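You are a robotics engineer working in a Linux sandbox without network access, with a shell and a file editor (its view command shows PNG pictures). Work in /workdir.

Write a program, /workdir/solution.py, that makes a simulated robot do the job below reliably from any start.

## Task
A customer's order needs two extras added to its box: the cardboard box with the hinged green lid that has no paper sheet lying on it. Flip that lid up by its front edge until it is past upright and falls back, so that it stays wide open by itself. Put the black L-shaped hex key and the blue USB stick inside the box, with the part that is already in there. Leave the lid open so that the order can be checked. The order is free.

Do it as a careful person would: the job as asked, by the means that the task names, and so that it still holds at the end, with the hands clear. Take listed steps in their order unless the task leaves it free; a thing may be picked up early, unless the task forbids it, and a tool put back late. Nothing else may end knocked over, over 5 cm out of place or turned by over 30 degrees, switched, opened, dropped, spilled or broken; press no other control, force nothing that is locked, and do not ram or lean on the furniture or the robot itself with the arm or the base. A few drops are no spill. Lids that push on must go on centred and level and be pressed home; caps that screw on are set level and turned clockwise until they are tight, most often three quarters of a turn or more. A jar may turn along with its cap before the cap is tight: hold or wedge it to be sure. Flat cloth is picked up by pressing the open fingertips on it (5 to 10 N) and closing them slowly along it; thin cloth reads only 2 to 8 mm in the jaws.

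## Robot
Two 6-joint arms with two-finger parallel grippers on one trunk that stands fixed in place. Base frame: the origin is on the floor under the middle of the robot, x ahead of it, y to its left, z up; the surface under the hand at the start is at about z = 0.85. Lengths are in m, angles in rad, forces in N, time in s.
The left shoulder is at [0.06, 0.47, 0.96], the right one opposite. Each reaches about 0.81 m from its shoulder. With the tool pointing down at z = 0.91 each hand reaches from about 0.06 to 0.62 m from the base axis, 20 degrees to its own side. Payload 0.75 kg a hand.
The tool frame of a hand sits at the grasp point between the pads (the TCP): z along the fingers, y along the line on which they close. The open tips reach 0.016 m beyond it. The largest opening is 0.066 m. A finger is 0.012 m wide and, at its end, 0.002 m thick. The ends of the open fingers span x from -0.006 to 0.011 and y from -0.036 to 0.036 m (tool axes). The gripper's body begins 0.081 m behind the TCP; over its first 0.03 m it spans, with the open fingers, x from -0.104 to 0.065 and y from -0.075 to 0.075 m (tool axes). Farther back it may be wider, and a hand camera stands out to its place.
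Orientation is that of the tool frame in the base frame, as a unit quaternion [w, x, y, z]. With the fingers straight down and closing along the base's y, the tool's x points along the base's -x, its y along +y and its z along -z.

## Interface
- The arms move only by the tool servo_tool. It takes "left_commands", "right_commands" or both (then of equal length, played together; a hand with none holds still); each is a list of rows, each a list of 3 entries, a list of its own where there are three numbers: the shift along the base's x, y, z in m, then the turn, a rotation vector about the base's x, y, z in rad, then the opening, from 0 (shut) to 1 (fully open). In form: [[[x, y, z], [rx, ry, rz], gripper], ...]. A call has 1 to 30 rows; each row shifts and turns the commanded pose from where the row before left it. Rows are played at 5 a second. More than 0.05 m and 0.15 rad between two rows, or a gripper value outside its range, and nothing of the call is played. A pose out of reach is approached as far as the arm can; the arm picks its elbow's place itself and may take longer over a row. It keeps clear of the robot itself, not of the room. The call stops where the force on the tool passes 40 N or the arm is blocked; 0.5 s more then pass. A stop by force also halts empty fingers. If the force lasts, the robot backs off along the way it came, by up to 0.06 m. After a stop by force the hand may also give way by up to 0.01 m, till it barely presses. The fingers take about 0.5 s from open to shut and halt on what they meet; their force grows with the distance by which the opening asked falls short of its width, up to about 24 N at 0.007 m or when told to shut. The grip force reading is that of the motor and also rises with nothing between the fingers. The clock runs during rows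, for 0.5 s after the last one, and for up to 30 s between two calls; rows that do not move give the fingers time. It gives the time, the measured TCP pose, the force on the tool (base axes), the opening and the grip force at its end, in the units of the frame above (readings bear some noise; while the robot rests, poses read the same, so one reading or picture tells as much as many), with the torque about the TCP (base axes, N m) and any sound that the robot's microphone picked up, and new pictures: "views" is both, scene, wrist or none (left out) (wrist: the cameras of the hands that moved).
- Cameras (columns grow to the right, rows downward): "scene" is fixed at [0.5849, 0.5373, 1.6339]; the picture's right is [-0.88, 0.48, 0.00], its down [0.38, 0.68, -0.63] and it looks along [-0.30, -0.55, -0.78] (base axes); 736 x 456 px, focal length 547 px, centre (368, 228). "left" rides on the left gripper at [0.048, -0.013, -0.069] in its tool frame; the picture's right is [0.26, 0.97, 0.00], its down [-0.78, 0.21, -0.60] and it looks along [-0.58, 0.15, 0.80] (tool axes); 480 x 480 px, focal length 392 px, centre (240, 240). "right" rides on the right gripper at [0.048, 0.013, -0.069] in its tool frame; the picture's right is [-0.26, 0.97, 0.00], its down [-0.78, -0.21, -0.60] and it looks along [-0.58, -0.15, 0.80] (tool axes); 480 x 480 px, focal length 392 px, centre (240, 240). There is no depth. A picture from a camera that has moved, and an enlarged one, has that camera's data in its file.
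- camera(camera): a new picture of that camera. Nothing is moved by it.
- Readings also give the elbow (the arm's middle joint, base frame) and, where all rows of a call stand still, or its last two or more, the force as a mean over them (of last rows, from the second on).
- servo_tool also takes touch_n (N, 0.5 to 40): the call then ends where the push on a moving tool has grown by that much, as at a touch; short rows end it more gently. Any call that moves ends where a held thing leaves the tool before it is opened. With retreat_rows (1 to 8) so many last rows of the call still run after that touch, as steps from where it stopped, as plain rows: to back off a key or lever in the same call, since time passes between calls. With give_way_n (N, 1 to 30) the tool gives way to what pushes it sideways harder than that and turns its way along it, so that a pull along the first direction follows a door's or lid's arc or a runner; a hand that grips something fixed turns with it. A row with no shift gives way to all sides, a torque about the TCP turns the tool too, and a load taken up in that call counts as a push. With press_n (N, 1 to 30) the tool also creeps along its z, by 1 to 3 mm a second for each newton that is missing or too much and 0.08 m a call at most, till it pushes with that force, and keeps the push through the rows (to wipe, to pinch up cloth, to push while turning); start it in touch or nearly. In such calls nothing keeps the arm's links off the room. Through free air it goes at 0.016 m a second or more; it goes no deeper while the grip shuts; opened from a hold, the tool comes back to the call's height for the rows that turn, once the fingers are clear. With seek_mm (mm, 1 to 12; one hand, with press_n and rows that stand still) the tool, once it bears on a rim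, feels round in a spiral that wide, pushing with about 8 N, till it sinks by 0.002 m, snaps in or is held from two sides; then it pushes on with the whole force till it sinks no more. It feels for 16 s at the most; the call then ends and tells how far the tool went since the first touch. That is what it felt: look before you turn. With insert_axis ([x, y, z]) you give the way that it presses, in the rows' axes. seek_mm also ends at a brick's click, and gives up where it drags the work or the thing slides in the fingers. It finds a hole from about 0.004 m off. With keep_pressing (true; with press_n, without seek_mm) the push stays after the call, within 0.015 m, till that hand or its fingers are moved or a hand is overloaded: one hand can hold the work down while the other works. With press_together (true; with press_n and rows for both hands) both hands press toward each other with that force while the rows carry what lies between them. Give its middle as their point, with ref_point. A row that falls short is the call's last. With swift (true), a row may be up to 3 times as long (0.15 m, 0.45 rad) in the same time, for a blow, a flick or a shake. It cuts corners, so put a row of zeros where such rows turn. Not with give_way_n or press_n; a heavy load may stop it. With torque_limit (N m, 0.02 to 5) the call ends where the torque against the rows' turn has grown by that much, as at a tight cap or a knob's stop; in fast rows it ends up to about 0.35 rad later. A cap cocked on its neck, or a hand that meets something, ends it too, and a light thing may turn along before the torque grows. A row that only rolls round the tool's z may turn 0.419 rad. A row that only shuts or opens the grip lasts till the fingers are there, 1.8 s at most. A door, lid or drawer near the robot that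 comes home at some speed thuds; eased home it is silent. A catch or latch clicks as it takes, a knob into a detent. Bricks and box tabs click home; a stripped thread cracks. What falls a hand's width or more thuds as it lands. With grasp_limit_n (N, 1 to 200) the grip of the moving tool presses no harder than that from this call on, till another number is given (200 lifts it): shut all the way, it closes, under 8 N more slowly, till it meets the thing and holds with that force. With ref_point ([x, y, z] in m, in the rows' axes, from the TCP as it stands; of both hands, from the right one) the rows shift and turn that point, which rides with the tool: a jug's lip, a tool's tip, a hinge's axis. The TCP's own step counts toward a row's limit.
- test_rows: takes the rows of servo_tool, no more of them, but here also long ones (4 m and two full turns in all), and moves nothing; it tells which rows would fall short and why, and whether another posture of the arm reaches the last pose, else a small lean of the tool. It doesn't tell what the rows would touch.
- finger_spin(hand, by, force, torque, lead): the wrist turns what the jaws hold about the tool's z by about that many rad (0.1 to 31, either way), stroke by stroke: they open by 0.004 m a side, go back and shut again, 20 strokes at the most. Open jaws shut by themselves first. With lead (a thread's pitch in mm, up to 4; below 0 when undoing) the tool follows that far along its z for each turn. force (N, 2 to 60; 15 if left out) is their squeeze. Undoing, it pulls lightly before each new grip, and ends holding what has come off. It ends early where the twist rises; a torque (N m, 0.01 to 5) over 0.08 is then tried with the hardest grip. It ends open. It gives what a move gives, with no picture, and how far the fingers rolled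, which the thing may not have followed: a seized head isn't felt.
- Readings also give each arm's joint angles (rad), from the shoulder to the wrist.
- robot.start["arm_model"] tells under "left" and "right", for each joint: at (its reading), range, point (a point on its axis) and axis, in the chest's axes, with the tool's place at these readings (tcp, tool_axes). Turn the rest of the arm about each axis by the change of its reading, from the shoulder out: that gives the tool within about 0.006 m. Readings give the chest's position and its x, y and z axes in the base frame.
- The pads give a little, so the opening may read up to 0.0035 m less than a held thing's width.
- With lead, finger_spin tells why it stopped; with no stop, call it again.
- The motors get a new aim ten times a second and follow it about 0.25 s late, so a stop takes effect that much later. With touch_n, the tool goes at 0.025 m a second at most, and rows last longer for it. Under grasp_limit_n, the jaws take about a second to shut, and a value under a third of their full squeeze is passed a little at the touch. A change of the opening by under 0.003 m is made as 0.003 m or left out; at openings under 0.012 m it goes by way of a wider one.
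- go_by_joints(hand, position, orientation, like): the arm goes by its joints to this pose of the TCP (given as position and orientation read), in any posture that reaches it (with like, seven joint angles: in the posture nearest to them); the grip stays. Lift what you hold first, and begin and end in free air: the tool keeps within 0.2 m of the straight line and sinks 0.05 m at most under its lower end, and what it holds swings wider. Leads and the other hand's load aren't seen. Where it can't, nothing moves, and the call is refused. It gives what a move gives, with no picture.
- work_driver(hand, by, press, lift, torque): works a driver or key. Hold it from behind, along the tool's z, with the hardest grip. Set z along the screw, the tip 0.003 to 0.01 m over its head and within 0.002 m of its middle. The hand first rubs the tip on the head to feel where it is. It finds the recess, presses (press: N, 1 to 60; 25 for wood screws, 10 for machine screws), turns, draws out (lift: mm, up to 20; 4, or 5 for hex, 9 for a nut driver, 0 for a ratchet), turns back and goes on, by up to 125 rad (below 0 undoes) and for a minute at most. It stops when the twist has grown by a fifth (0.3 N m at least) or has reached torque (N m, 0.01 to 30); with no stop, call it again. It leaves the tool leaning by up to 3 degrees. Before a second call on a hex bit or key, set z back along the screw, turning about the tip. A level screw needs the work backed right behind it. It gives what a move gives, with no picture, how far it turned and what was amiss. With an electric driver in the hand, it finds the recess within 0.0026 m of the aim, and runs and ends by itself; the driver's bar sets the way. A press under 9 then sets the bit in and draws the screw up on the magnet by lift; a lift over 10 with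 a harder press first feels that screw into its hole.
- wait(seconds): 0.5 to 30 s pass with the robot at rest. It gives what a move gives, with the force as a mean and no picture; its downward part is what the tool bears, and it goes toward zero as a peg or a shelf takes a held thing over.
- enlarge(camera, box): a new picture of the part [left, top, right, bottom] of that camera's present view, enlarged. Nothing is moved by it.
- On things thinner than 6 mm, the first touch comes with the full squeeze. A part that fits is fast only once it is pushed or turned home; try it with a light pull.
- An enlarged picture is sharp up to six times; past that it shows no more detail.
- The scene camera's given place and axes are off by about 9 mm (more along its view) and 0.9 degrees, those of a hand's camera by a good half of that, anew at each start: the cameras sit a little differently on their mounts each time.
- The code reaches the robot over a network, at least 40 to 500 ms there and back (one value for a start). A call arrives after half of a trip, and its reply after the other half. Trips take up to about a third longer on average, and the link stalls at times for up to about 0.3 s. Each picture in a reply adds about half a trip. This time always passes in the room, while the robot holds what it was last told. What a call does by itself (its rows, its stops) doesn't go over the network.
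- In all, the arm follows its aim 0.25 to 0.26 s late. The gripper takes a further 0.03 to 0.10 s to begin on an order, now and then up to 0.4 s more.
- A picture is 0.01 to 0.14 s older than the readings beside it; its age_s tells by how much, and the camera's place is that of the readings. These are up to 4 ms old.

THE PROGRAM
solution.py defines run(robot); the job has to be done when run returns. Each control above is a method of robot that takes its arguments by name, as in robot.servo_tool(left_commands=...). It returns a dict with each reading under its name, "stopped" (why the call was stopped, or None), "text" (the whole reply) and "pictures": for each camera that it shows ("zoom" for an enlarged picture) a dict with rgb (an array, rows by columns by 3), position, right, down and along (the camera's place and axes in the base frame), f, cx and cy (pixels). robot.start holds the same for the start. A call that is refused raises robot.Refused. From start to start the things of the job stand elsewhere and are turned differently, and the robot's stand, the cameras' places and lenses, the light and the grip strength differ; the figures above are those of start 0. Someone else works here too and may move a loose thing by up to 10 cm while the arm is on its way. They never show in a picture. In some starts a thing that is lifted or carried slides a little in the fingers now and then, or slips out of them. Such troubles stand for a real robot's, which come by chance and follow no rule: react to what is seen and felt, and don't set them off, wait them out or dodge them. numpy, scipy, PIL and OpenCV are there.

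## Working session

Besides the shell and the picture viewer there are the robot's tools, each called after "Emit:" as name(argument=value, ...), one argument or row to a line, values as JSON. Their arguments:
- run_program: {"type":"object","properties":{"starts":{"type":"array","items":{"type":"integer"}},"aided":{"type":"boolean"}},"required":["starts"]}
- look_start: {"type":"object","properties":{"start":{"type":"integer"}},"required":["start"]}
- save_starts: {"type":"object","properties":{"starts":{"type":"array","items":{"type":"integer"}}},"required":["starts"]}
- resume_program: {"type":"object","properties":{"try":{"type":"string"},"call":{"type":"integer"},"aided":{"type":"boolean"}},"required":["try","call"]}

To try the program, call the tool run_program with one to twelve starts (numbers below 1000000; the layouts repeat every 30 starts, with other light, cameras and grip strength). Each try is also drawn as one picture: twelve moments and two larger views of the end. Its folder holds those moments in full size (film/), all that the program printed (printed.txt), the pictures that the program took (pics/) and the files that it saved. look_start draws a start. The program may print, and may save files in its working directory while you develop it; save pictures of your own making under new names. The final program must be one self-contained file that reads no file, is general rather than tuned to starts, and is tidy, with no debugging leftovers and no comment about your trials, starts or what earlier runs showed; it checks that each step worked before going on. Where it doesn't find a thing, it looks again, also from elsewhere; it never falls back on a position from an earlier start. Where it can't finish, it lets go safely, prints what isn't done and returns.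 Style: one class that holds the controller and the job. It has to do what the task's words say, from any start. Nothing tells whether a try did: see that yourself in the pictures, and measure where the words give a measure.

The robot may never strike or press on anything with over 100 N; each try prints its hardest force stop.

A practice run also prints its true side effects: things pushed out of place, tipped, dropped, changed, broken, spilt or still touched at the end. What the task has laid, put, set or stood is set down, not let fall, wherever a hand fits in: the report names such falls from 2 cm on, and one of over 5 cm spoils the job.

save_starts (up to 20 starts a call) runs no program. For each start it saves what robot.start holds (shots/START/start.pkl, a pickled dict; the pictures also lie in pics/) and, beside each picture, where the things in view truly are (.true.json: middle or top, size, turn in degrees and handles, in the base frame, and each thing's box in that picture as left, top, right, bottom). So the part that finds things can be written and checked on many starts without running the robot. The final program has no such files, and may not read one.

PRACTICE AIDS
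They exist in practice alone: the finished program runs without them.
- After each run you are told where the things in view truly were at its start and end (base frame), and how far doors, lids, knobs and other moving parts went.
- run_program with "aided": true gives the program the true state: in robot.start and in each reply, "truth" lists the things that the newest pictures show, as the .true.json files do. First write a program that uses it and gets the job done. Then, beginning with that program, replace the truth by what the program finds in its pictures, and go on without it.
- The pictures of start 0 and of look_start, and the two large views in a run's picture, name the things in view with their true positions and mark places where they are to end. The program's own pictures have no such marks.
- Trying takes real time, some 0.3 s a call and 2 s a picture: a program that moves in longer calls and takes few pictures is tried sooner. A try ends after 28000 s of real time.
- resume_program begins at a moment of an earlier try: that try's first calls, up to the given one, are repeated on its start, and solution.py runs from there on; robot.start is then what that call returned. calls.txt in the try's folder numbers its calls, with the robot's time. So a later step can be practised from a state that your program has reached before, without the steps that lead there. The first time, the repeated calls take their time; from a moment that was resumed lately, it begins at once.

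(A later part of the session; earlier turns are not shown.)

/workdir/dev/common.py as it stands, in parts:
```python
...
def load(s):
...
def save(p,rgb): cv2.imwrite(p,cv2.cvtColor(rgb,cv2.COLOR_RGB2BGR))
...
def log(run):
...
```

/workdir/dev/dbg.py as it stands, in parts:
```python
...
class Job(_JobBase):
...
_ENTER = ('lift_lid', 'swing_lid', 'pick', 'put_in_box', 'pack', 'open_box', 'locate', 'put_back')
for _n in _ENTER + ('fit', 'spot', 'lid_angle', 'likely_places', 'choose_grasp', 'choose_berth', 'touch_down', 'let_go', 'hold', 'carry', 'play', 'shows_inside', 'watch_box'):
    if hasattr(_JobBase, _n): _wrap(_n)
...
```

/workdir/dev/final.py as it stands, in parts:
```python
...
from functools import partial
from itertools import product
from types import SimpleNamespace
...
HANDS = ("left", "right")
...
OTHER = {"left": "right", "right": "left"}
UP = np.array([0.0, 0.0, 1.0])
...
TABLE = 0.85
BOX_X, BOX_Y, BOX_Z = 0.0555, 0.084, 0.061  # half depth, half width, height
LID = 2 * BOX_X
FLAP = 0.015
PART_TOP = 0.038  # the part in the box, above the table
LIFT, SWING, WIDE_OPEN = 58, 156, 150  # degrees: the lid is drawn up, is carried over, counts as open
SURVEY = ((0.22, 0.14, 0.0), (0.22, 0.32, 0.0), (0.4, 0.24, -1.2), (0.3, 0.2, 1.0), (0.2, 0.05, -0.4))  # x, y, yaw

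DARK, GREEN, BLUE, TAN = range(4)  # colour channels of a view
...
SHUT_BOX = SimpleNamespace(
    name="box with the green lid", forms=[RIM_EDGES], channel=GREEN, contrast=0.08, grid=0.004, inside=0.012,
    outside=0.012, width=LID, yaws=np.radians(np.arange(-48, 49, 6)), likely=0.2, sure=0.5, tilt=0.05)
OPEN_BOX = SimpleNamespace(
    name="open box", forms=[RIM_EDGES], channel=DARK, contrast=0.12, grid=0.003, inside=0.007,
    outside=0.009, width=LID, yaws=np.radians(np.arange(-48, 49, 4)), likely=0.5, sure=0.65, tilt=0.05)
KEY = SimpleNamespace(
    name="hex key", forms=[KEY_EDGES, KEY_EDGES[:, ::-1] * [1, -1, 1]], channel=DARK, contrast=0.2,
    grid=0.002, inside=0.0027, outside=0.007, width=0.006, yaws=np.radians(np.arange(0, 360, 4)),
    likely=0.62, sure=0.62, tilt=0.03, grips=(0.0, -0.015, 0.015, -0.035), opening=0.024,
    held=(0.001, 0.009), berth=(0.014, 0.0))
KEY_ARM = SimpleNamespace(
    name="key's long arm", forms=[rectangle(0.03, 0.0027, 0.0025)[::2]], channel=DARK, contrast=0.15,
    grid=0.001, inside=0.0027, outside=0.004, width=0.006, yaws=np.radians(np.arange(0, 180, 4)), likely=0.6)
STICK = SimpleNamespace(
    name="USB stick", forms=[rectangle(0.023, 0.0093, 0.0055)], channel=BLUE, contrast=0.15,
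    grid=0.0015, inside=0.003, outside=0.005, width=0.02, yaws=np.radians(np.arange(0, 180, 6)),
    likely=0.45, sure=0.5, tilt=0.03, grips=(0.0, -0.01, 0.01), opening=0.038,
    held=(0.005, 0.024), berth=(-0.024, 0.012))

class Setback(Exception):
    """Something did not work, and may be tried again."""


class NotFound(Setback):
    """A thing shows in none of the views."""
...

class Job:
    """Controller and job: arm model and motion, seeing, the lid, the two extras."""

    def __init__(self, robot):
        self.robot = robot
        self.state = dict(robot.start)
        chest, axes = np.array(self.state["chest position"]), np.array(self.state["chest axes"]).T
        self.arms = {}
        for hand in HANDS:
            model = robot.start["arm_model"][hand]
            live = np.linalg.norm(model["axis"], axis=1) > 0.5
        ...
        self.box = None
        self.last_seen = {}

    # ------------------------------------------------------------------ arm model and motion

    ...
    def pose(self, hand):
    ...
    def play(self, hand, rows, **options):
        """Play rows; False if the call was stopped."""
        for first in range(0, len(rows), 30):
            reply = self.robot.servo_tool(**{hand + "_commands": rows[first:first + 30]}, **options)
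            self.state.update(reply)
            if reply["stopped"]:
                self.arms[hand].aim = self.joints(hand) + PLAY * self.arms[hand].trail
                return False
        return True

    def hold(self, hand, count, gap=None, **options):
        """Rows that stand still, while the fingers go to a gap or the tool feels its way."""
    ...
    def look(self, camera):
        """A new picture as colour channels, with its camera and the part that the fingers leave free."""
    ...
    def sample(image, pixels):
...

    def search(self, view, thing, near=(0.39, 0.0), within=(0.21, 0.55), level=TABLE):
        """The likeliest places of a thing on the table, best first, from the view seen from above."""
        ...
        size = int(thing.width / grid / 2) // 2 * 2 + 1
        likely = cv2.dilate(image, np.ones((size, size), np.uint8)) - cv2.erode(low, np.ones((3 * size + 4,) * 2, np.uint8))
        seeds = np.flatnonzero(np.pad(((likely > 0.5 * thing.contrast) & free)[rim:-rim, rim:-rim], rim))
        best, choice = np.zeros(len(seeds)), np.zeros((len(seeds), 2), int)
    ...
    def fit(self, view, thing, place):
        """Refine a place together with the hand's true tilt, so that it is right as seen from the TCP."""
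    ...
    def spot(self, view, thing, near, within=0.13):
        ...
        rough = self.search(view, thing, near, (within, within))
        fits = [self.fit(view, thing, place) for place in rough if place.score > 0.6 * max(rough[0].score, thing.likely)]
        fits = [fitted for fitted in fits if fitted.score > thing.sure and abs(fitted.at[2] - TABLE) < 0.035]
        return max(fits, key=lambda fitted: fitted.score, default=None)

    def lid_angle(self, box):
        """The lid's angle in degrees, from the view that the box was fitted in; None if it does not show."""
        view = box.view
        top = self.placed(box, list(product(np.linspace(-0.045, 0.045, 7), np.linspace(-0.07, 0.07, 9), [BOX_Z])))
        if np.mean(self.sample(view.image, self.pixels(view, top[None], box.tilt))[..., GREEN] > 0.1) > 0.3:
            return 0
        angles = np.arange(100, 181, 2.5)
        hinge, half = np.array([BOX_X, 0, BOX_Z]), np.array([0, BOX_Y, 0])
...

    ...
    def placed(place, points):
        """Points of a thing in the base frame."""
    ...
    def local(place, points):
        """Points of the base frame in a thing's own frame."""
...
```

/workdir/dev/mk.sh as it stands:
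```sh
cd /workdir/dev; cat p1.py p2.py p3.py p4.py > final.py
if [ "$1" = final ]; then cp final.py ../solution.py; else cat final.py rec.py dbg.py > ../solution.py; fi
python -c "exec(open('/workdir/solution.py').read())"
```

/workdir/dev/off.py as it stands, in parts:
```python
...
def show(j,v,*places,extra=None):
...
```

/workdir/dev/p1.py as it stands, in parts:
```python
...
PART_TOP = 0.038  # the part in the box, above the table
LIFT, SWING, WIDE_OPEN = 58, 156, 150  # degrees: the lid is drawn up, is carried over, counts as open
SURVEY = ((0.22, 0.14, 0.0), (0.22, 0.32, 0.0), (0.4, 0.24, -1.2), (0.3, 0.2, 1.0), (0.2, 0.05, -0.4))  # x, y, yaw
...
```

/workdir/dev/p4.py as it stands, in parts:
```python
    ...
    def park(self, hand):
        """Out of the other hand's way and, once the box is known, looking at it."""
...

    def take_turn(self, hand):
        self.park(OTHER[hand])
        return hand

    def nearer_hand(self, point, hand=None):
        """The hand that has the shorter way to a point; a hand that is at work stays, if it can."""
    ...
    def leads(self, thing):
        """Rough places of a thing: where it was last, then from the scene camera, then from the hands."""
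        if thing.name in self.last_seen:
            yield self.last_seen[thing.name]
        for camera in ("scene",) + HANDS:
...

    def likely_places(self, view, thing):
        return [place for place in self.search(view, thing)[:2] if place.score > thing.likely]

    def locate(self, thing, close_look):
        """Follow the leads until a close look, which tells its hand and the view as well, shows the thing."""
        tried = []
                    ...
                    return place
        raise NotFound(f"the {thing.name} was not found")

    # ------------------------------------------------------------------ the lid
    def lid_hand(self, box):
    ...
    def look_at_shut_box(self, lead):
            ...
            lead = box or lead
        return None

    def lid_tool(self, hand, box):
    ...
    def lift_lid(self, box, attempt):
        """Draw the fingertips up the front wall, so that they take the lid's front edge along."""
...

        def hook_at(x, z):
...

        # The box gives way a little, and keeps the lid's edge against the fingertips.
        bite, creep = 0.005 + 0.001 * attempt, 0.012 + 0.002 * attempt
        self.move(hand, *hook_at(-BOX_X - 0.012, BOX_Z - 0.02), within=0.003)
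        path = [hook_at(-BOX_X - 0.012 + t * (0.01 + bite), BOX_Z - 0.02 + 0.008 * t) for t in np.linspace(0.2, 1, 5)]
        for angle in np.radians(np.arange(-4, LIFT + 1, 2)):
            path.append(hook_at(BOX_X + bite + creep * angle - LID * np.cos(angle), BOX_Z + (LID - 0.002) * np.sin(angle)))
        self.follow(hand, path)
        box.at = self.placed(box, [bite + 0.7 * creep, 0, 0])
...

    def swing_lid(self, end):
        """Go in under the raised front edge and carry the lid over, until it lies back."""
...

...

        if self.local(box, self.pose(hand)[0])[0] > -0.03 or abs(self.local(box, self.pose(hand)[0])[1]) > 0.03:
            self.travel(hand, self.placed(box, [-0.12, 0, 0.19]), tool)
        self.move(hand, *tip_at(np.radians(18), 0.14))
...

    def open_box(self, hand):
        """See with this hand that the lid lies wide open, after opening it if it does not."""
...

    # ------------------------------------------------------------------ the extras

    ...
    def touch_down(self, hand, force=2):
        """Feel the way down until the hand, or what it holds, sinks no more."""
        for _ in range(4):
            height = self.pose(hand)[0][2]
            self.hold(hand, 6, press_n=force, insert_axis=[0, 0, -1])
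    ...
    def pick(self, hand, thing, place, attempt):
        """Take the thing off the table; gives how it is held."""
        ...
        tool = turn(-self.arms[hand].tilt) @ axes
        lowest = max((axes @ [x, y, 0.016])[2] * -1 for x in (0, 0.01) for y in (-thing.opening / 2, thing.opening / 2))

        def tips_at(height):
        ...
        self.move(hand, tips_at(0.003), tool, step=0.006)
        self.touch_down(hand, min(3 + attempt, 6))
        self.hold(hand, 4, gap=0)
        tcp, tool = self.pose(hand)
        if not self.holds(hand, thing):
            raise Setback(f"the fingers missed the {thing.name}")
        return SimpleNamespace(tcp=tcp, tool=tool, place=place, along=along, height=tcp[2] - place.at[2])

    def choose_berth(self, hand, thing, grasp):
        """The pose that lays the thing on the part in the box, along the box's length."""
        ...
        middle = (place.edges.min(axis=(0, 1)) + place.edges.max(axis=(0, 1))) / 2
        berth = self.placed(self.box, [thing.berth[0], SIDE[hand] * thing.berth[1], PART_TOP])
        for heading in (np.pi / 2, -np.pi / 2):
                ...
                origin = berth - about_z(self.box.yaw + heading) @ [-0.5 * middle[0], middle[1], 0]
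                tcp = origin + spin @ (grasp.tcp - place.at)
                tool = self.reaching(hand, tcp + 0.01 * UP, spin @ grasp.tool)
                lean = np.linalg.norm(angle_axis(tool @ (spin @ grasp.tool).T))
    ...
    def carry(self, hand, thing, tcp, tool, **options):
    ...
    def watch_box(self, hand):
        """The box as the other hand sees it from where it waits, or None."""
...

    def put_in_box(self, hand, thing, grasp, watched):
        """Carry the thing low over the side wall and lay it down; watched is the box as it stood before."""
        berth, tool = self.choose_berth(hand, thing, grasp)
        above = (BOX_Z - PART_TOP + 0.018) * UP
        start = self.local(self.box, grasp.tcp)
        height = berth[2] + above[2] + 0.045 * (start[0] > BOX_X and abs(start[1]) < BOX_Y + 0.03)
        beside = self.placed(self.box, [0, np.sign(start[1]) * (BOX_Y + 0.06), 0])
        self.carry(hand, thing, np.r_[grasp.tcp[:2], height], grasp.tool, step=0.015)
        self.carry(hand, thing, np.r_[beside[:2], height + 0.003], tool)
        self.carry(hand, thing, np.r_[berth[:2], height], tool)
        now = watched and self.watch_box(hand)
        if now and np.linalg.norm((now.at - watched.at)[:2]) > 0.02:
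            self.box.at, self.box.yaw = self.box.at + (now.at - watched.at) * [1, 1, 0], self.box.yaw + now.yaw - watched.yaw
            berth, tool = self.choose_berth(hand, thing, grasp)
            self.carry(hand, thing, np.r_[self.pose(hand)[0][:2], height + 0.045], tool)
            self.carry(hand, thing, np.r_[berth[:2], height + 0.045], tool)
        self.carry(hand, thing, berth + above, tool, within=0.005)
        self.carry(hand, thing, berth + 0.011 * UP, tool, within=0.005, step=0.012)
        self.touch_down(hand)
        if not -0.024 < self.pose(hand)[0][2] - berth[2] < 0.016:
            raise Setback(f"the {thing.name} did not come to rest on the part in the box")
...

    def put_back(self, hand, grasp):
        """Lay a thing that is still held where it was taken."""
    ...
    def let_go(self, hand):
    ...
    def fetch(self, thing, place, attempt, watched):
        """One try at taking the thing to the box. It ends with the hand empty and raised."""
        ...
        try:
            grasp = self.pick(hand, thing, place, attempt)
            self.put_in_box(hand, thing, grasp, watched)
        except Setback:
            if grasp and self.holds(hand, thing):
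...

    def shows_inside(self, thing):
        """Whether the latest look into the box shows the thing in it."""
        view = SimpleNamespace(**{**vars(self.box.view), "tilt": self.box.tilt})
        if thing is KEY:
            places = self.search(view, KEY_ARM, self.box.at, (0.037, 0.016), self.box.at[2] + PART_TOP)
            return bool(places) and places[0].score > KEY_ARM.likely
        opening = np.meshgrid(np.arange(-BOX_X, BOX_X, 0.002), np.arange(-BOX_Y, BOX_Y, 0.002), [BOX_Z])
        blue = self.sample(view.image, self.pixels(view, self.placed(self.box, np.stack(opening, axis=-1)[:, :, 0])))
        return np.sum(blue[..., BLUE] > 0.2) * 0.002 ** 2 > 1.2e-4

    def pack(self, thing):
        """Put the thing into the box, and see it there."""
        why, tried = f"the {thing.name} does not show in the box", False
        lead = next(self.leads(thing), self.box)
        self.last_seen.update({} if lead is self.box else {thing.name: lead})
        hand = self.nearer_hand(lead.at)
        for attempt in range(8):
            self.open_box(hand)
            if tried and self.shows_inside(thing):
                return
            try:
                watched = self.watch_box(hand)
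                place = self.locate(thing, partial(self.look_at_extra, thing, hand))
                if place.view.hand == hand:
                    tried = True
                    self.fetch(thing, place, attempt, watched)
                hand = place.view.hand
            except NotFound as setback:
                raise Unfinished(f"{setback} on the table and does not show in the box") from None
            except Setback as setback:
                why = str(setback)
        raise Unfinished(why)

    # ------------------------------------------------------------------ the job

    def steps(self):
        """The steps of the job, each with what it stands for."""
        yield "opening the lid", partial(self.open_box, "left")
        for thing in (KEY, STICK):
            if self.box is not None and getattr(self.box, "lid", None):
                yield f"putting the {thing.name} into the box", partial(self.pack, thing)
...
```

View /workdir/runs/016_start16/film.png

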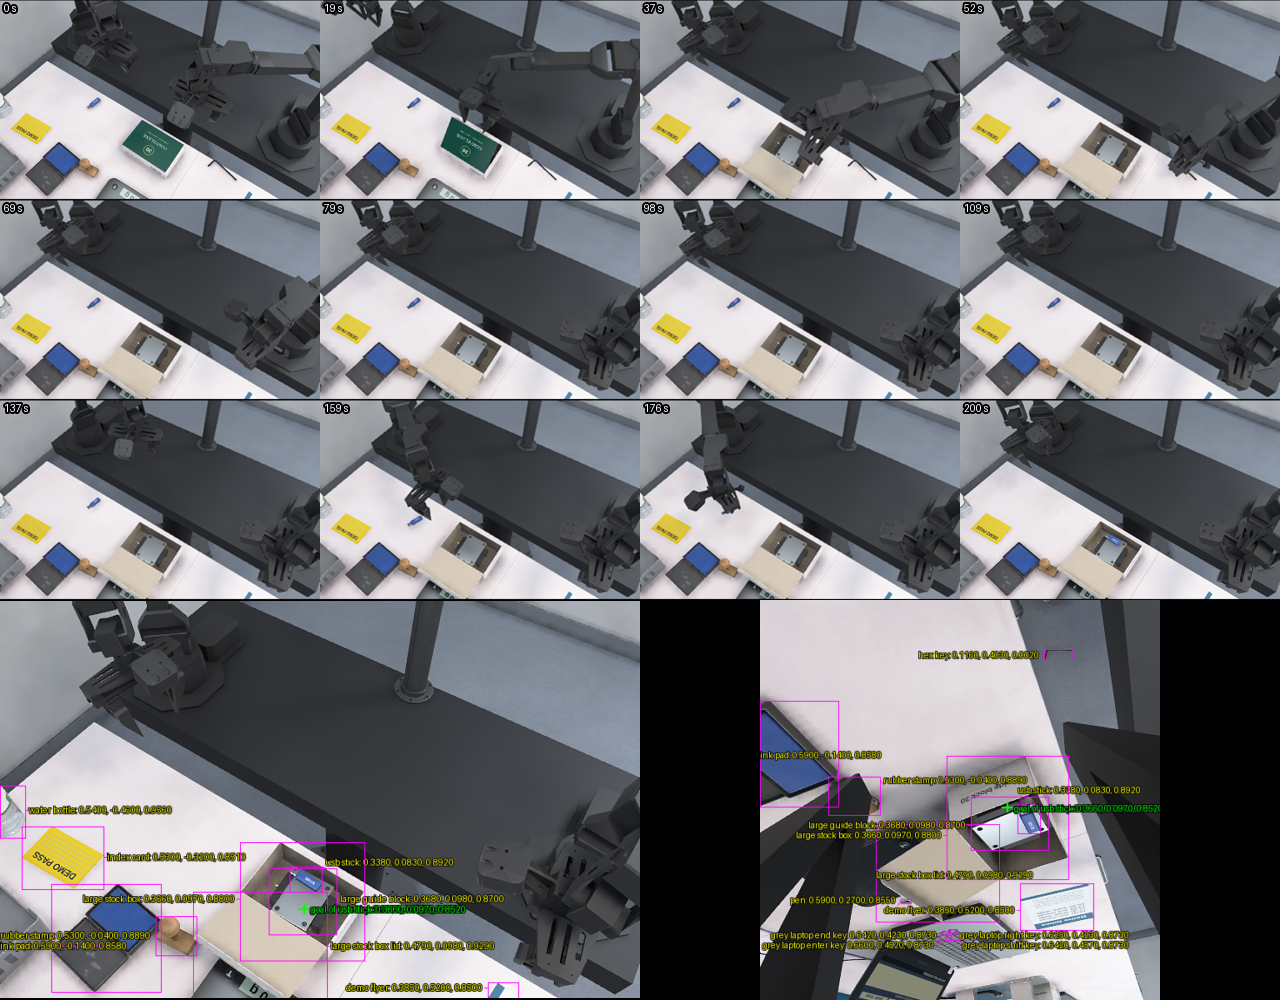

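```bash
cd /workdir/dev; grep -E '^\[(4[5-9]|5[0-7]) ' ../runs/016_start11/dbg.txt | cut -c1-190 | grep -v 'fit (\|spot (' ; echo; grep -E '^\[(2[0-9]|3[0-9]|4[0-4]) ' ../runs/016_start14/dbg.txt | grep -v 'fit (' | cut -c1-150 | head -24; cat > t1.py <<'E'
from common import *
np.set_printoptions(precision=1,suppress=True,linewidth=200)
L=log('016_start11')
for i in range(49,58):
    n,a,r,t=L[i]
    if 'left_position' in r: print(i,{k:(len(v) if isinstance(v,list) and k.endswith('commands') else v) for k,v in a.items()},np.array(r['left_position'])*1e3,np.array(r['left_ft_force']),r['left_joint angles'])
import glob,pickle
for d in sorted(glob.glob('/workdir/runs/01[56]*')):
    L=pickle.load(open(d+'/log.pkl','rb')); o=[]
    for n,a,r,t in L:
        k=r['truth'].get('hex key')
        if k and k['centre'][2]>0.9: o.append((k['tilt'],k['centre'][2],k['foot_top_z'][0]))
    print(d[-7:],o[:1],end='; ')
L=log('016_start14')
save('/workdir/v/a.png',L[23][2]['pictures']['left']['rgb'])
E
python t1.py
```

```text
[46 73s] locate  -> <[349.6 322.9 850.8] yaw 171 tilt [ 0.7 -1.5] s 0.93 h 0>   box[366.  49.] lid 163.7 hex[359. 309. 852.]t0 usb[ 368. -281.  854.]t0
[46 73s] > pick (left, hex key, <[349.6 322.9 850.8] yaw 171 tilt [ 0.7 -1.5] s 0.93 h 0>, 1)
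[46 73s] choose_grasp (left, hex key, <[349.6 322.9 850.8] yaw 171 tilt [ 0.7 -1.5] s 0.93 h 0>, 1) -> (0.000, -0.154, R[ 0.  -0.  -8.8])  
[52 82s] hold (left, 6) -> True tcp [354.8 324.5 866.4] gap 24.0 F [-1.5  1.3 12.2] 
[53 84s] hold (left, 6) -> True tcp [354.8 324.5 866.5] gap 23.7 F [-1.3  1.1 11.9] 
[53 84s] touch_down (left, 4) -> None tcp [354.8 324.5 866.5] gap 23.7 F [-1.3  1.1 11.9] 
[54 84s] STOP stopped in row 1 (left hand): the force on the tool passed its limit at 40 N (the readings are from after the stop); the commanded pose is now the measured one [0.7 0.4 0.2]
[54 84s] hold (left, 4) -> False tcp [355.9 326.1 866.8] gap 4.8 F [0.7 0.4 0.2] 
[54 84s] pick  -> ns tcp [355.9 326.1 866.8] gap 4.8 F [0.7 0.4 0.2]  box[366.  49.] lid 163.7 hex[359. 310. 853.]t0 usb[ 368. -281.  854.]t0
[54 84s] > put_in_box (left, hex key, ns, <[363.9  55.4 844. ] yaw -0 tilt [-0.5 -1.1] s 0.96 h 0>)
[54 84s] choose_berth (left, hex key, ns) -> ([362.8  60.2 898.9], R[-1.7 -1.1 88.8])  
[55 86s] carry (left, hex key, [355.9 326.1 939.9], R[-0.9  1.8 -9.1]) -> None tcp [359.  324.1 942.8] gap 4.8 F [-0.8  0.2 -9.4] 
[56 90s] carry (left, hex key, [368.8 193.7 942.9], R[-1.7 -1.1 88.8]) -> None tcp [370.8 194.4 940.8] gap 4.8 F [-10.3  10.8  -4.2] 
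[57 92s] carry (left, hex key, [362.8  60.2 939.9], R[-1.7 -1.1 88.8]) -> None tcp [364.6  59.8 938.8] gap 4.8 F [-11.9  17.5  -4.5] 

[23 39s] spot (view, open box, [377.8  62.9 852.6]) -> <[373.9  55.5 848. ] yaw 5 tilt [-0.8 -1.4] s 0.93 h 0>  
[23 39s] lid_angle (<[373.9  55.5 848. ] yaw 5 tilt [-0.8 -1.4] s 0.93 h 0>) -> 0  
[23 39s] locate  -> <[373.9  55.5 848. ] yaw 5 tilt [-0.8 -1.4] s 0.93 h 0>   box[361.  50.] lid -0.0 hex[312. 274. 852.]t0 usb[420. -77. 854.]t0
[23 39s] > locate (box with the green lid, )
[25 43s] spot (view, box with the green lid, [377.8  62.9 852.6]) -> <[365.2  60.7 850.9] yaw 5 tilt [ 0.1 -1.9] s 0.85 h 0>  
[25 43s] locate  -> <[365.2  60.7 850.9] yaw 5 tilt [ 0.1 -1.9] s 0.85 h 0>   box[361.  50.] lid -0.0 hex[312. 274. 852.]t0 usb[420. -77. 854.]t0
[25 43s] > lift_lid (<[365.2  60.7 850.9] yaw 5 tilt [ 0.1 -1.9] s 0.85 h 0>, 1)
[34 58s] lift_lid  -> None   box[370.  50.] lid 64.7 hex[312. 274. 852.]t0 usb[420. -77. 854.]t0
[34 58s] > swing_lid (156)
[37 66s] swing_lid  -> None   box[370.  50.] lid 156.8 hex[312. 274. 852.]t0 usb[420. -77. 854.]t0
[37 66s] > locate (open box, )
[39 70s] spot (view, open box, [380.8  63.  852.5]) -> <[384.   54.3 844.1] yaw 6 tilt [-0.8 -1.7] s 0.90 h 0>  
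[39 70s] lid_angle (<[384.   54.3 844.1] yaw 6 tilt [-0.8 -1.7] s 0.90 h 0>) -> 152.500  
[39 70s] locate  -> <[384.   54.3 844.1] yaw 6 tilt [-0.8 -1.7] s 0.90 h 0>   box[370.  50.] lid 156.8 hex[312. 274. 852.]t0 usb[420. -77. 854.]t0
[39 70s] open_box  -> None   box[370.  50.] lid 156.8 hex[312. 274. 852.]t0 usb[420. -77. 854.]t0
[39 70s] > pack (hex key)
[41 72s] likely_places (view, hex key) -> (<[298. 266. 850.] yaw 228 tilt [0. 0.] s 0.94 h ->, <[364. 524. 850.] yaw 180 tilt [0. 0.] s 0.66 h ->)  
[41 72s] > open_box (left)
[41 72s] > locate (open box, )
[43 75s] spot (view, open box, [384.   54.3 844.1]) -> <[384.2  54.3 844.4] yaw 6 tilt [-0.7 -1.8] s 0.92 h 0>  
[43 75s] lid_angle (<[384.2  54.3 844.4] yaw 6 tilt [-0.7 -1.8] s 0.92 h 0>) -> 152.500  
[43 75s] locate  -> <[384.2  54.3 844.4] yaw 6 tilt [-0.7 -1.8] s 0.92 h 0>   box[370.  50.] lid 156.8 hex[312. 274. 852.]t0 usb[420. -77. 854.]t0
[43 75s] open_box  -> None   box[370.  50.] lid 156.8 hex[312. 274. 852.]t0 usb[420. -77. 854.]t0
[44 75s] spot (view, open box, [384.2  54.3 844.4], 0.150) -> <[357.2  58.9 845.8] yaw 2 tilt [-2.1 -2.2] s 0.94 h 0>  
50 {'left_commands': 3} [353.3 321.9 881. ] [ 2.5 -0.7  6.3] [0.443, 0.096, 0.0, 2.087, 0.047, 0.986, 0.262]
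51 {'left_commands': 2} [354.5 324.7 870.3] [-0.1 -0.1  5.9] [0.44, 0.115, 0.0, 2.105, 0.038, 0.944, 0.255]
52 {'left_commands': 6, 'press_n': 4, 'insert_axis': [0, 0, -1]} [354.8 324.5 866.4] [-1.5  1.3 12.2] [0.44, 0.126, 0.0, 2.107, 0.038, 0.935, 0.255]
53 {'left_commands': 6, 'press_n': 4, 'insert_axis': [0, 0, -1]} [354.8 324.5 866.5] [-1.3  1.1 11.9] [0.44, 0.126, 0.0, 2.107, 0.038, 0.935, 0.255]
54 {'left_commands': 4} [355.9 326.1 866.8] [0.7 0.4 0.2] [0.436, 0.126, 0.0, 2.107, 0.033, 0.932, 0.257]
55 {'left_commands': 5} [359.  324.1 942.8] [-0.8  0.2 -9.4] [0.436, -0.002, 0.0, 1.976, 0.033, 1.182, 0.267]
56 {'left_commands': 15} [370.8 194.4 940.8] [-10.3  10.8  -4.2] [0.74, 0.253, 0.0, 1.641, -0.03, 1.257, 2.292]
57 {'left_commands': 5} [364.6  59.8 938.8] [-11.9  17.5  -4.5] [0.929, 0.559, 0.0, 1.159, 0.012, 1.398, 2.48]
_start2 [(1, 0.92, 0.917)]; _start5 [(1, 0.919, 0.916)]; _start6 [(2, 0.918, 0.915)]; _start7 [(0, 0.92, 0.917)]; _start8 [(1, 0.919, 0.915)]; _start9 [(0, 0.924, 0.921)]; start10 [(1, 0.919, 0.916)]; start11 [(1, 0.929, 0.926)]; start12 [(0, 0.918, 0.915)]; start13 [(1, 0.924, 0.921)]; start14 [(0, 0.921, 0.919)]; start15 [(0, 0.923, 0.921)]; start16 []; start17 [(1, 0.924, 0.921)]; start18 [(0, 0.921, 0.918)]; start19 [(0, 0.919, 0.916)]; 
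```

View /workdir/v/a.png

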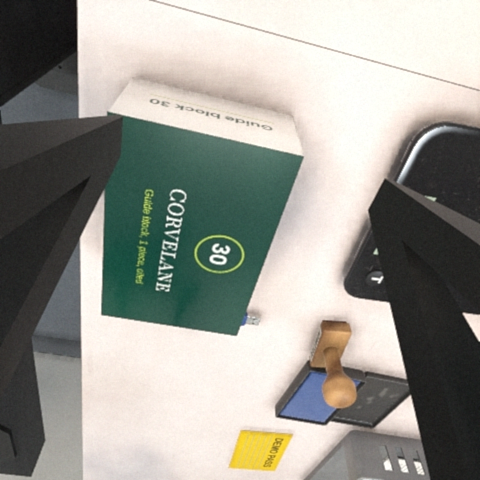

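```bash
cd /workdir/dev; mkdir -p old; cp p1.py p2.py p3.py p4.py old/; python - <<'E'
import re
def sub(s,a,b,n=1):
    assert s.count(a)>=1,(a,)
    if n==1: assert s.count(a)==1,(a,s.count(a))
    return s.replace(a,b)
# ---------------- p1
s=open('p1.py').read()
s=s[:s.index('class Setback')]+'''class Job:
    """Controller and job: arm model and motion, seeing, the lid, the two extras.

    Whatever does not work raises RuntimeError, which the step that it belongs to takes as a cause to try again.
    """

'''
s=sub(s,'FLAP = 0.015\n','')
s=sub(s,'''SURVEY = (''','''TRIES = 8
SURVEY = (''')
open('p1.py','w').write(s)
# ---------------- p2
s=open('p2.py').read()
s=sub(s,'''        self.last_seen = {}
''','''        self.last_seen = {}
        self.lifted = set()
''')
s=sub(s,'''        """Play rows; False if the call was stopped."""
        for first in range(0, len(rows), 30):
            reply = self.robot.servo_tool(**{hand + "_commands": rows[first:first + 30]}, **options)
            self.state.update(reply)
            if reply["stopped"]:
''','''        """Play rows; False if the call was stopped or refused."""
        for first in range(0, len(rows), 30):
            try:
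                self.state.update(self.robot.servo_tool(**{hand + "_commands": rows[first:first + 30]}, **options))
            except self.robot.Refused as refusal:
                self.state["stopped"] = str(refusal) or "refused"
            if self.state["stopped"]:
''')
open('p2.py','w').write(s)
# ---------------- p3
s=open('p3.py').read()
s=sub(s,'''        likely = cv2.dilate(image, np.ones((size, size), np.uint8)) - cv2.erode(low, np.ones((3 * size + 4,) * 2, np.uint8))
''','''        likely = (cv2.dilate(image, np.ones((size, size), np.uint8))
                  - cv2.erode(low, np.ones((3 * size + 4, 3 * size + 4), np.uint8)))
''')
s=sub(s,'''    def search(self, view, thing, near=(0.39, 0.0), within=(0.21, 0.55), level=TABLE):''','''    def search(self, view, thing, near, within, level=TABLE):''')
s=sub(s,'''        fits = [self.fit(view, thing, place) for place in rough if place.score > 0.6 * max(rough[0].score, thing.likely)]
''','''        fits = [self.fit(view, thing, place) for place in rough
                if place.score > 0.6 * max(rough[0].score, thing.likely)]
''')
s=sub(s,'''    def lid_angle(self, box):
        """The lid's angle in degrees, from the view that the box was fitted in; None if it does not show."""
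        view = box.view
        top = self.placed(box, list(product(np.linspace(-0.045, 0.045, 7), np.linspace(-0.07, 0.07, 9), [BOX_Z])))
        if np.mean(self.sample(view.image, self.pixels(view, top[None], box.tilt))[..., GREEN] > 0.1) > 0.3:
            return 0
''','''    def share_of_top(self, view, box, channel, least):
        """The share of the box's top, or of its opening, that shows a colour."""
        top = np.meshgrid(np.arange(-BOX_X, BOX_X, 0.002), np.arange(-BOX_Y, BOX_Y, 0.002), [BOX_Z])
        pixels = self.pixels(view, self.placed(box, np.stack(top, axis=-1)[:, :, 0]), box.tilt)
        return np.mean(self.sample(view.image, pixels)[..., channel] > least)

    def lid_angle(self, box):
        """The lid's angle in degrees, from the view that the box was fitted in; None if it does not show."""
        view = box.view
        if self.share_of_top(view, box, GREEN, 0.1) > 0.3:
            return 0
''')
open('p3.py','w').write(s)
# ---------------- p4
s=open('p4.py').read()
s=sub(s,'''    def take_turn(self, hand):
        self.park(OTHER[hand])
        return hand

''','')
s=sub(s,'''        if thing.name in self.last_seen:
''','''        if self.last_seen.get(thing.name):
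''')
s=sub(s,'''        return [place for place in self.search(view, thing)[:2] if place.score > thing.likely]
''','''        """Where a view shows the thing, anywhere on the part of the table that the arms work on."""
        middle = 0.0 if self.box is None else self.box.at[1]
        places = [place for place in self.search(view, thing, (0.39, middle), (0.21, 0.47))[:2]
                  if place.score > thing.likely]
        if thing is SHUT_BOX:  # a sheet that lies on a lid hides its green
            places.sort(key=lambda place: -place.score * self.share_of_top(view, place, GREEN, 0.03))
        return places
''')
s=sub(s,'''        """Follow the leads until a close look, which tells its hand and the view as well, shows the thing."""''','''        """Follow the leads until a close look shows the thing; None if none does."""''')
s=sub(s,'''        raise NotFound(f"the {thing.name} was not found")
''','''        return None
''')
s=sub(s,'''        bite, creep = 0.005 + 0.001 * attempt, 0.012 + 0.002 * attempt
''','''        bite, creep = 0.0065 + 0.001 * attempt, 0.012 + 0.001 * attempt
''')
s=sub(s,'''        path = [hook_at(-BOX_X - 0.012 + t * (0.01 + bite), BOX_Z - 0.02 + 0.008 * t) for t in np.linspace(0.2, 1, 5)]
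        for angle in np.radians(np.arange(-4, LIFT + 1, 2)):
            path.append(hook_at(BOX_X + bite + creep * angle - LID * np.cos(angle), BOX_Z + (LID - 0.002) * np.sin(angle)))
''','''        path = [hook_at(-BOX_X - 0.012 + t * (0.01 + bite), BOX_Z - 0.02 + 0.008 * t) for t in np.linspace(0.2, 1, 5)]
        path += [hook_at(BOX_X + bite + creep * angle - LID * np.cos(angle), BOX_Z + (LID - 0.002) * np.sin(angle))
                 for angle in np.radians(np.arange(-4, LIFT + 1, 2))]
''')
s=sub(s,'''        if self.local(box, self.pose(hand)[0])[0] > -0.03 or abs(self.local(box, self.pose(hand)[0])[1]) > 0.03:
''','''        x, y, _ = self.local(box, self.pose(hand)[0])
        if x > -0.03 or abs(y) > 0.03:
''')
a=s.index('    def open_box(self, hand):'); b=s.index('    # ------------------------------------------------------------------ the extras')
s=s[:a]+'''    def check_lid(self, hand):
        """Find the box anew with this hand; gives the lid's angle, or None if it does not show."""
        box = self.locate(OPEN_BOX, partial(self.look_into_box, hand))
        if box is None:
            return None
        self.box = self.last_seen[SHUT_BOX.name] = box
        return box.lid

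    def open_box(self, hand):
        """See with this hand that the lid lies wide open, after opening it if it does not."""
        why = "the lid does not stay open"
        for attempt in count():
            try:
                angle = 0 if self.box is None else self.check_lid(hand)
                if angle is not None and angle >= WIDE_OPEN:
                    return
                if attempt >= TRIES - 2:
                    break
                shut = self.locate(SHUT_BOX, self.look_at_shut_box) if not angle else None
                if shut:
                    self.lift_lid(shut, attempt)
                elif self.box is None:
                    raise RuntimeError(f"the {SHUT_BOX.name} was not found")
                elif self.lid_hand(self.box) != self.box.view.hand:
                    self.check_lid(self.lid_hand(self.box))
                self.swing_lid(min(SWING + 2 * attempt, 164))
            except RuntimeError as setback:
                why = str(setback)
                if attempt >= TRIES - 2:
                    break
        raise RuntimeError(why)

'''+s[b:]
s=sub(s,'''        for _ in range(4):
            height = self.pose(hand)[0][2]''','''        for _ in range(10):
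            height = self.pose(hand)[0][2]''')
s=sub(s,'''        lowest = max((axes @ [x, y, 0.016])[2] * -1 for x in (0, 0.01) for y in (-thing.opening / 2, thing.opening / 2))
''','''        lowest = -min((axes @ [x, side * thing.opening / 2, 0.016])[2] for x in (0, 0.01) for side in (-1, 1))
''')
s=sub(s,'''        self.touch_down(hand, min(3 + attempt, 6))
        self.hold(hand, 4, gap=0)
''','''        self.touch_down(hand, 2 + attempt // 2)
        if not self.hold(hand, 4, gap=0):
            self.hold(hand, 4)
''')
s=sub(s,'''        return SimpleNamespace(tcp=tcp, tool=tool, place=place, along=along, height=tcp[2] - place.at[2])
''','''        return SimpleNamespace(tcp=tcp, tool=tool, place=place)
''')
s=sub(s,'''SIDE[hand] * thing.berth[1], PART_TOP])''','''SIDE[hand] * thing.berth[1], 0])''')
s=sub(s,'''                tcp = origin + spin @ (grasp.tcp - place.at)
''','''                tcp = np.r_[(origin + spin @ (grasp.tcp - place.at))[:2], grasp.tcp[2] + PART_TOP]
''')
a=s.index('    def put_in_box('); b=s.index('    def put_back(')
s=s[:a]+'''    def put_in_box(self, hand, thing, grasp, watched):
        """Carry the thing low over the table and the side wall, and lay it down; watched is the box as it stood."""
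        berth, tool = self.choose_berth(hand, thing, grasp)
        beside = self.placed(self.box, [0.02, np.sign(self.local(self.box, grasp.tcp)[1]) * (BOX_Y + 0.09), 0])
        height = berth[2] + BOX_Z - PART_TOP + 0.015
        self.carry(hand, thing, grasp.tcp + 0.012 * UP, grasp.tool, step=0.006)
        self.carry(hand, thing, np.r_[beside[:2], grasp.tcp[2] + 0.03], tool)
        self.carry(hand, thing, np.r_[beside[:2], height], tool, within=0.005, step=0.015)
        self.carry(hand, thing, np.r_[berth[:2], height], tool)
        now = watched and self.watch_box(hand)
        if now and np.linalg.norm((now.at - watched.at)[:2]) > 0.02:
            raise RuntimeError("the box is no longer where it was")
        self.carry(hand, thing, np.r_[berth[:2], height], tool, within=0.005)
        self.carry(hand, thing, berth + 0.006 * UP, tool, step=0.01)
        self.touch_down(hand)
        if self.pose(hand)[0][2] > berth[2] + 0.016:
            raise RuntimeError(f"the {thing.name} did not go down into the box")
        self.let_go(hand)

'''+s[b:]
s=sub(s,'''            grasp = self.pick(hand, thing, place, attempt)
''','''            grasp = self.pick(hand, thing, place, attempt)
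            self.lifted.add(thing.name)
''')
a=s.index('    def shows_inside(')
s=s[:a]+'''    def shows_inside(self, thing):
        """Whether the latest look into the box shows the thing in it."""
        box = self.box
        if thing is STICK:
            return self.share_of_top(box.view, box, BLUE, 0.2) > 0.0065
        view = SimpleNamespace(**{**vars(box.view), "tilt": box.tilt})
        places = self.search(view, KEY_ARM, box.at, (0.037, 0.016), box.at[2] + PART_TOP)
        return bool(places) and places[0].score > KEY_ARM.likely

    def pack(self, thing):
        """Put the thing into the box, and see it there."""
        why = f"the {thing.name} does not show in the box"
        lead = self.last_seen[thing.name] = next(self.leads(thing), None)
        hand = self.nearer_hand((lead or self.box).at)
        for attempt in count():
            self.open_box(hand)
            if thing.name in self.lifted and self.shows_inside(thing):
                return
            if attempt == TRIES:
                raise RuntimeError(why)
            try:
                watched = self.watch_box(hand)
                place = self.locate(thing, partial(self.look_at_extra, thing, hand))
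                if place is None:
                    break
                if np.all(np.abs(self.local(self.box, place.at)[:2]) < (BOX_X, BOX_Y)):
                    return
                if place.view.hand == hand:
                    self.fetch(thing, place, attempt, watched)
                hand = place.view.hand
            except RuntimeError as setback:
                why = str(setback)
        raise RuntimeError(f"the {thing.name} shows neither on the table nor in the box")

    # ------------------------------------------------------------------ the job

    @staticmethod
    def carry_out(name, step, *arguments):
        """Do a step, and say so if it has to be given up."""
        try:
            step(*arguments)
        except RuntimeError as trouble:
            print(f"Not done: {name}: {trouble}.")
            return False
        return True

    def run(self):
        for hand in HANDS:
            self.look(hand)
        if self.carry_out("opening the lid", self.open_box, "left"):
            for thing in (KEY, STICK):
                self.carry_out(f"putting the {thing.name} into the box", self.pack, thing)
        else:
            print(f"Not done: putting the {KEY.name} and the {STICK.name} into the box.")
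        for hand in HANDS:
            self.carry_out(f"taking the {hand} hand away", self.park, hand)


def run(robot):
    Job(robot).run()
'''
s=s.replace('Setback','RuntimeError')
open('p4.py','w').write(s)
s=open('p1.py').read()
s=sub(s,'from itertools import product','from itertools import count, product')
open('p1.py','w').write(s)
for f in ('p2.py','p3.py'):
    s=open(f).read()
    s=re.sub(r'\bcount\b','steps',s)
    open(f,'w').write(s)
s=open('dbg.py').read()
s=s.replace('Setback','RuntimeError').replace("'watch_box')","'watch_box', 'share_of_top')")
open('dbg.py','w').write(s)
E
bash mk.sh; awk 'length>120{print FILENAME": "FNR}' final.py; python -m pyflakes final.py 2>&1 | head
```

```text
python3.13: No module named pyflakes
```

```bash
cd /workdir/dev; python - <<'E'
s=open('p4.py').read()
a=s.index('    def check_lid(self, hand):'); b=s.index('    # ------------------------------------------------------------------ the extras')
s=s[:a]+'''    def check_lid(self, hand):
        """Find the box anew with this hand and give the lid's angle: 0 if no open box shows, 90 if no lid does."""
        box = self.locate(OPEN_BOX, partial(self.look_into_box, hand))
        if box is None:
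            return 0
        self.box = self.last_seen[SHUT_BOX.name] = box
        return 90 if box.lid is None else box.lid

    def open_box(self, hand):
        """See with this hand that the lid lies wide open, after opening it if it does not."""
        why = "the lid does not stay open"
        for attempt in range(TRIES):
            try:
                angle = 0 if self.box is None else self.check_lid(hand)
                if angle >= WIDE_OPEN:
                    return
                shut = self.locate(SHUT_BOX, self.look_at_shut_box) if angle == 0 else None
                if shut:
                    self.lift_lid(shut, attempt)
                elif self.box is None:
                    why = f"the {SHUT_BOX.name} was not found"
                    break
                elif self.lid_hand(self.box) != self.box.view.hand:
                    self.check_lid(self.lid_hand(self.box))
                self.swing_lid(min(SWING + 2 * attempt, 164))
            except RuntimeError as setback:
                why = str(setback)
        raise RuntimeError(why)

'''+s[b:]
s=s.replace('''        box = self.box
        if thing is STICK''','''        box = self.box
        if thing is STICK''')
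open('p4.py','w').write(s)
s=open('p1.py').read()
s=s.replace("LIFT, SWING, WIDE_OPEN = 58, 156, 150","LIFT, SWING, WIDE_OPEN = 58, 158, 148")
open('p1.py','w').write(s)
E
bash mk.sh
```

```text
(no output)
```

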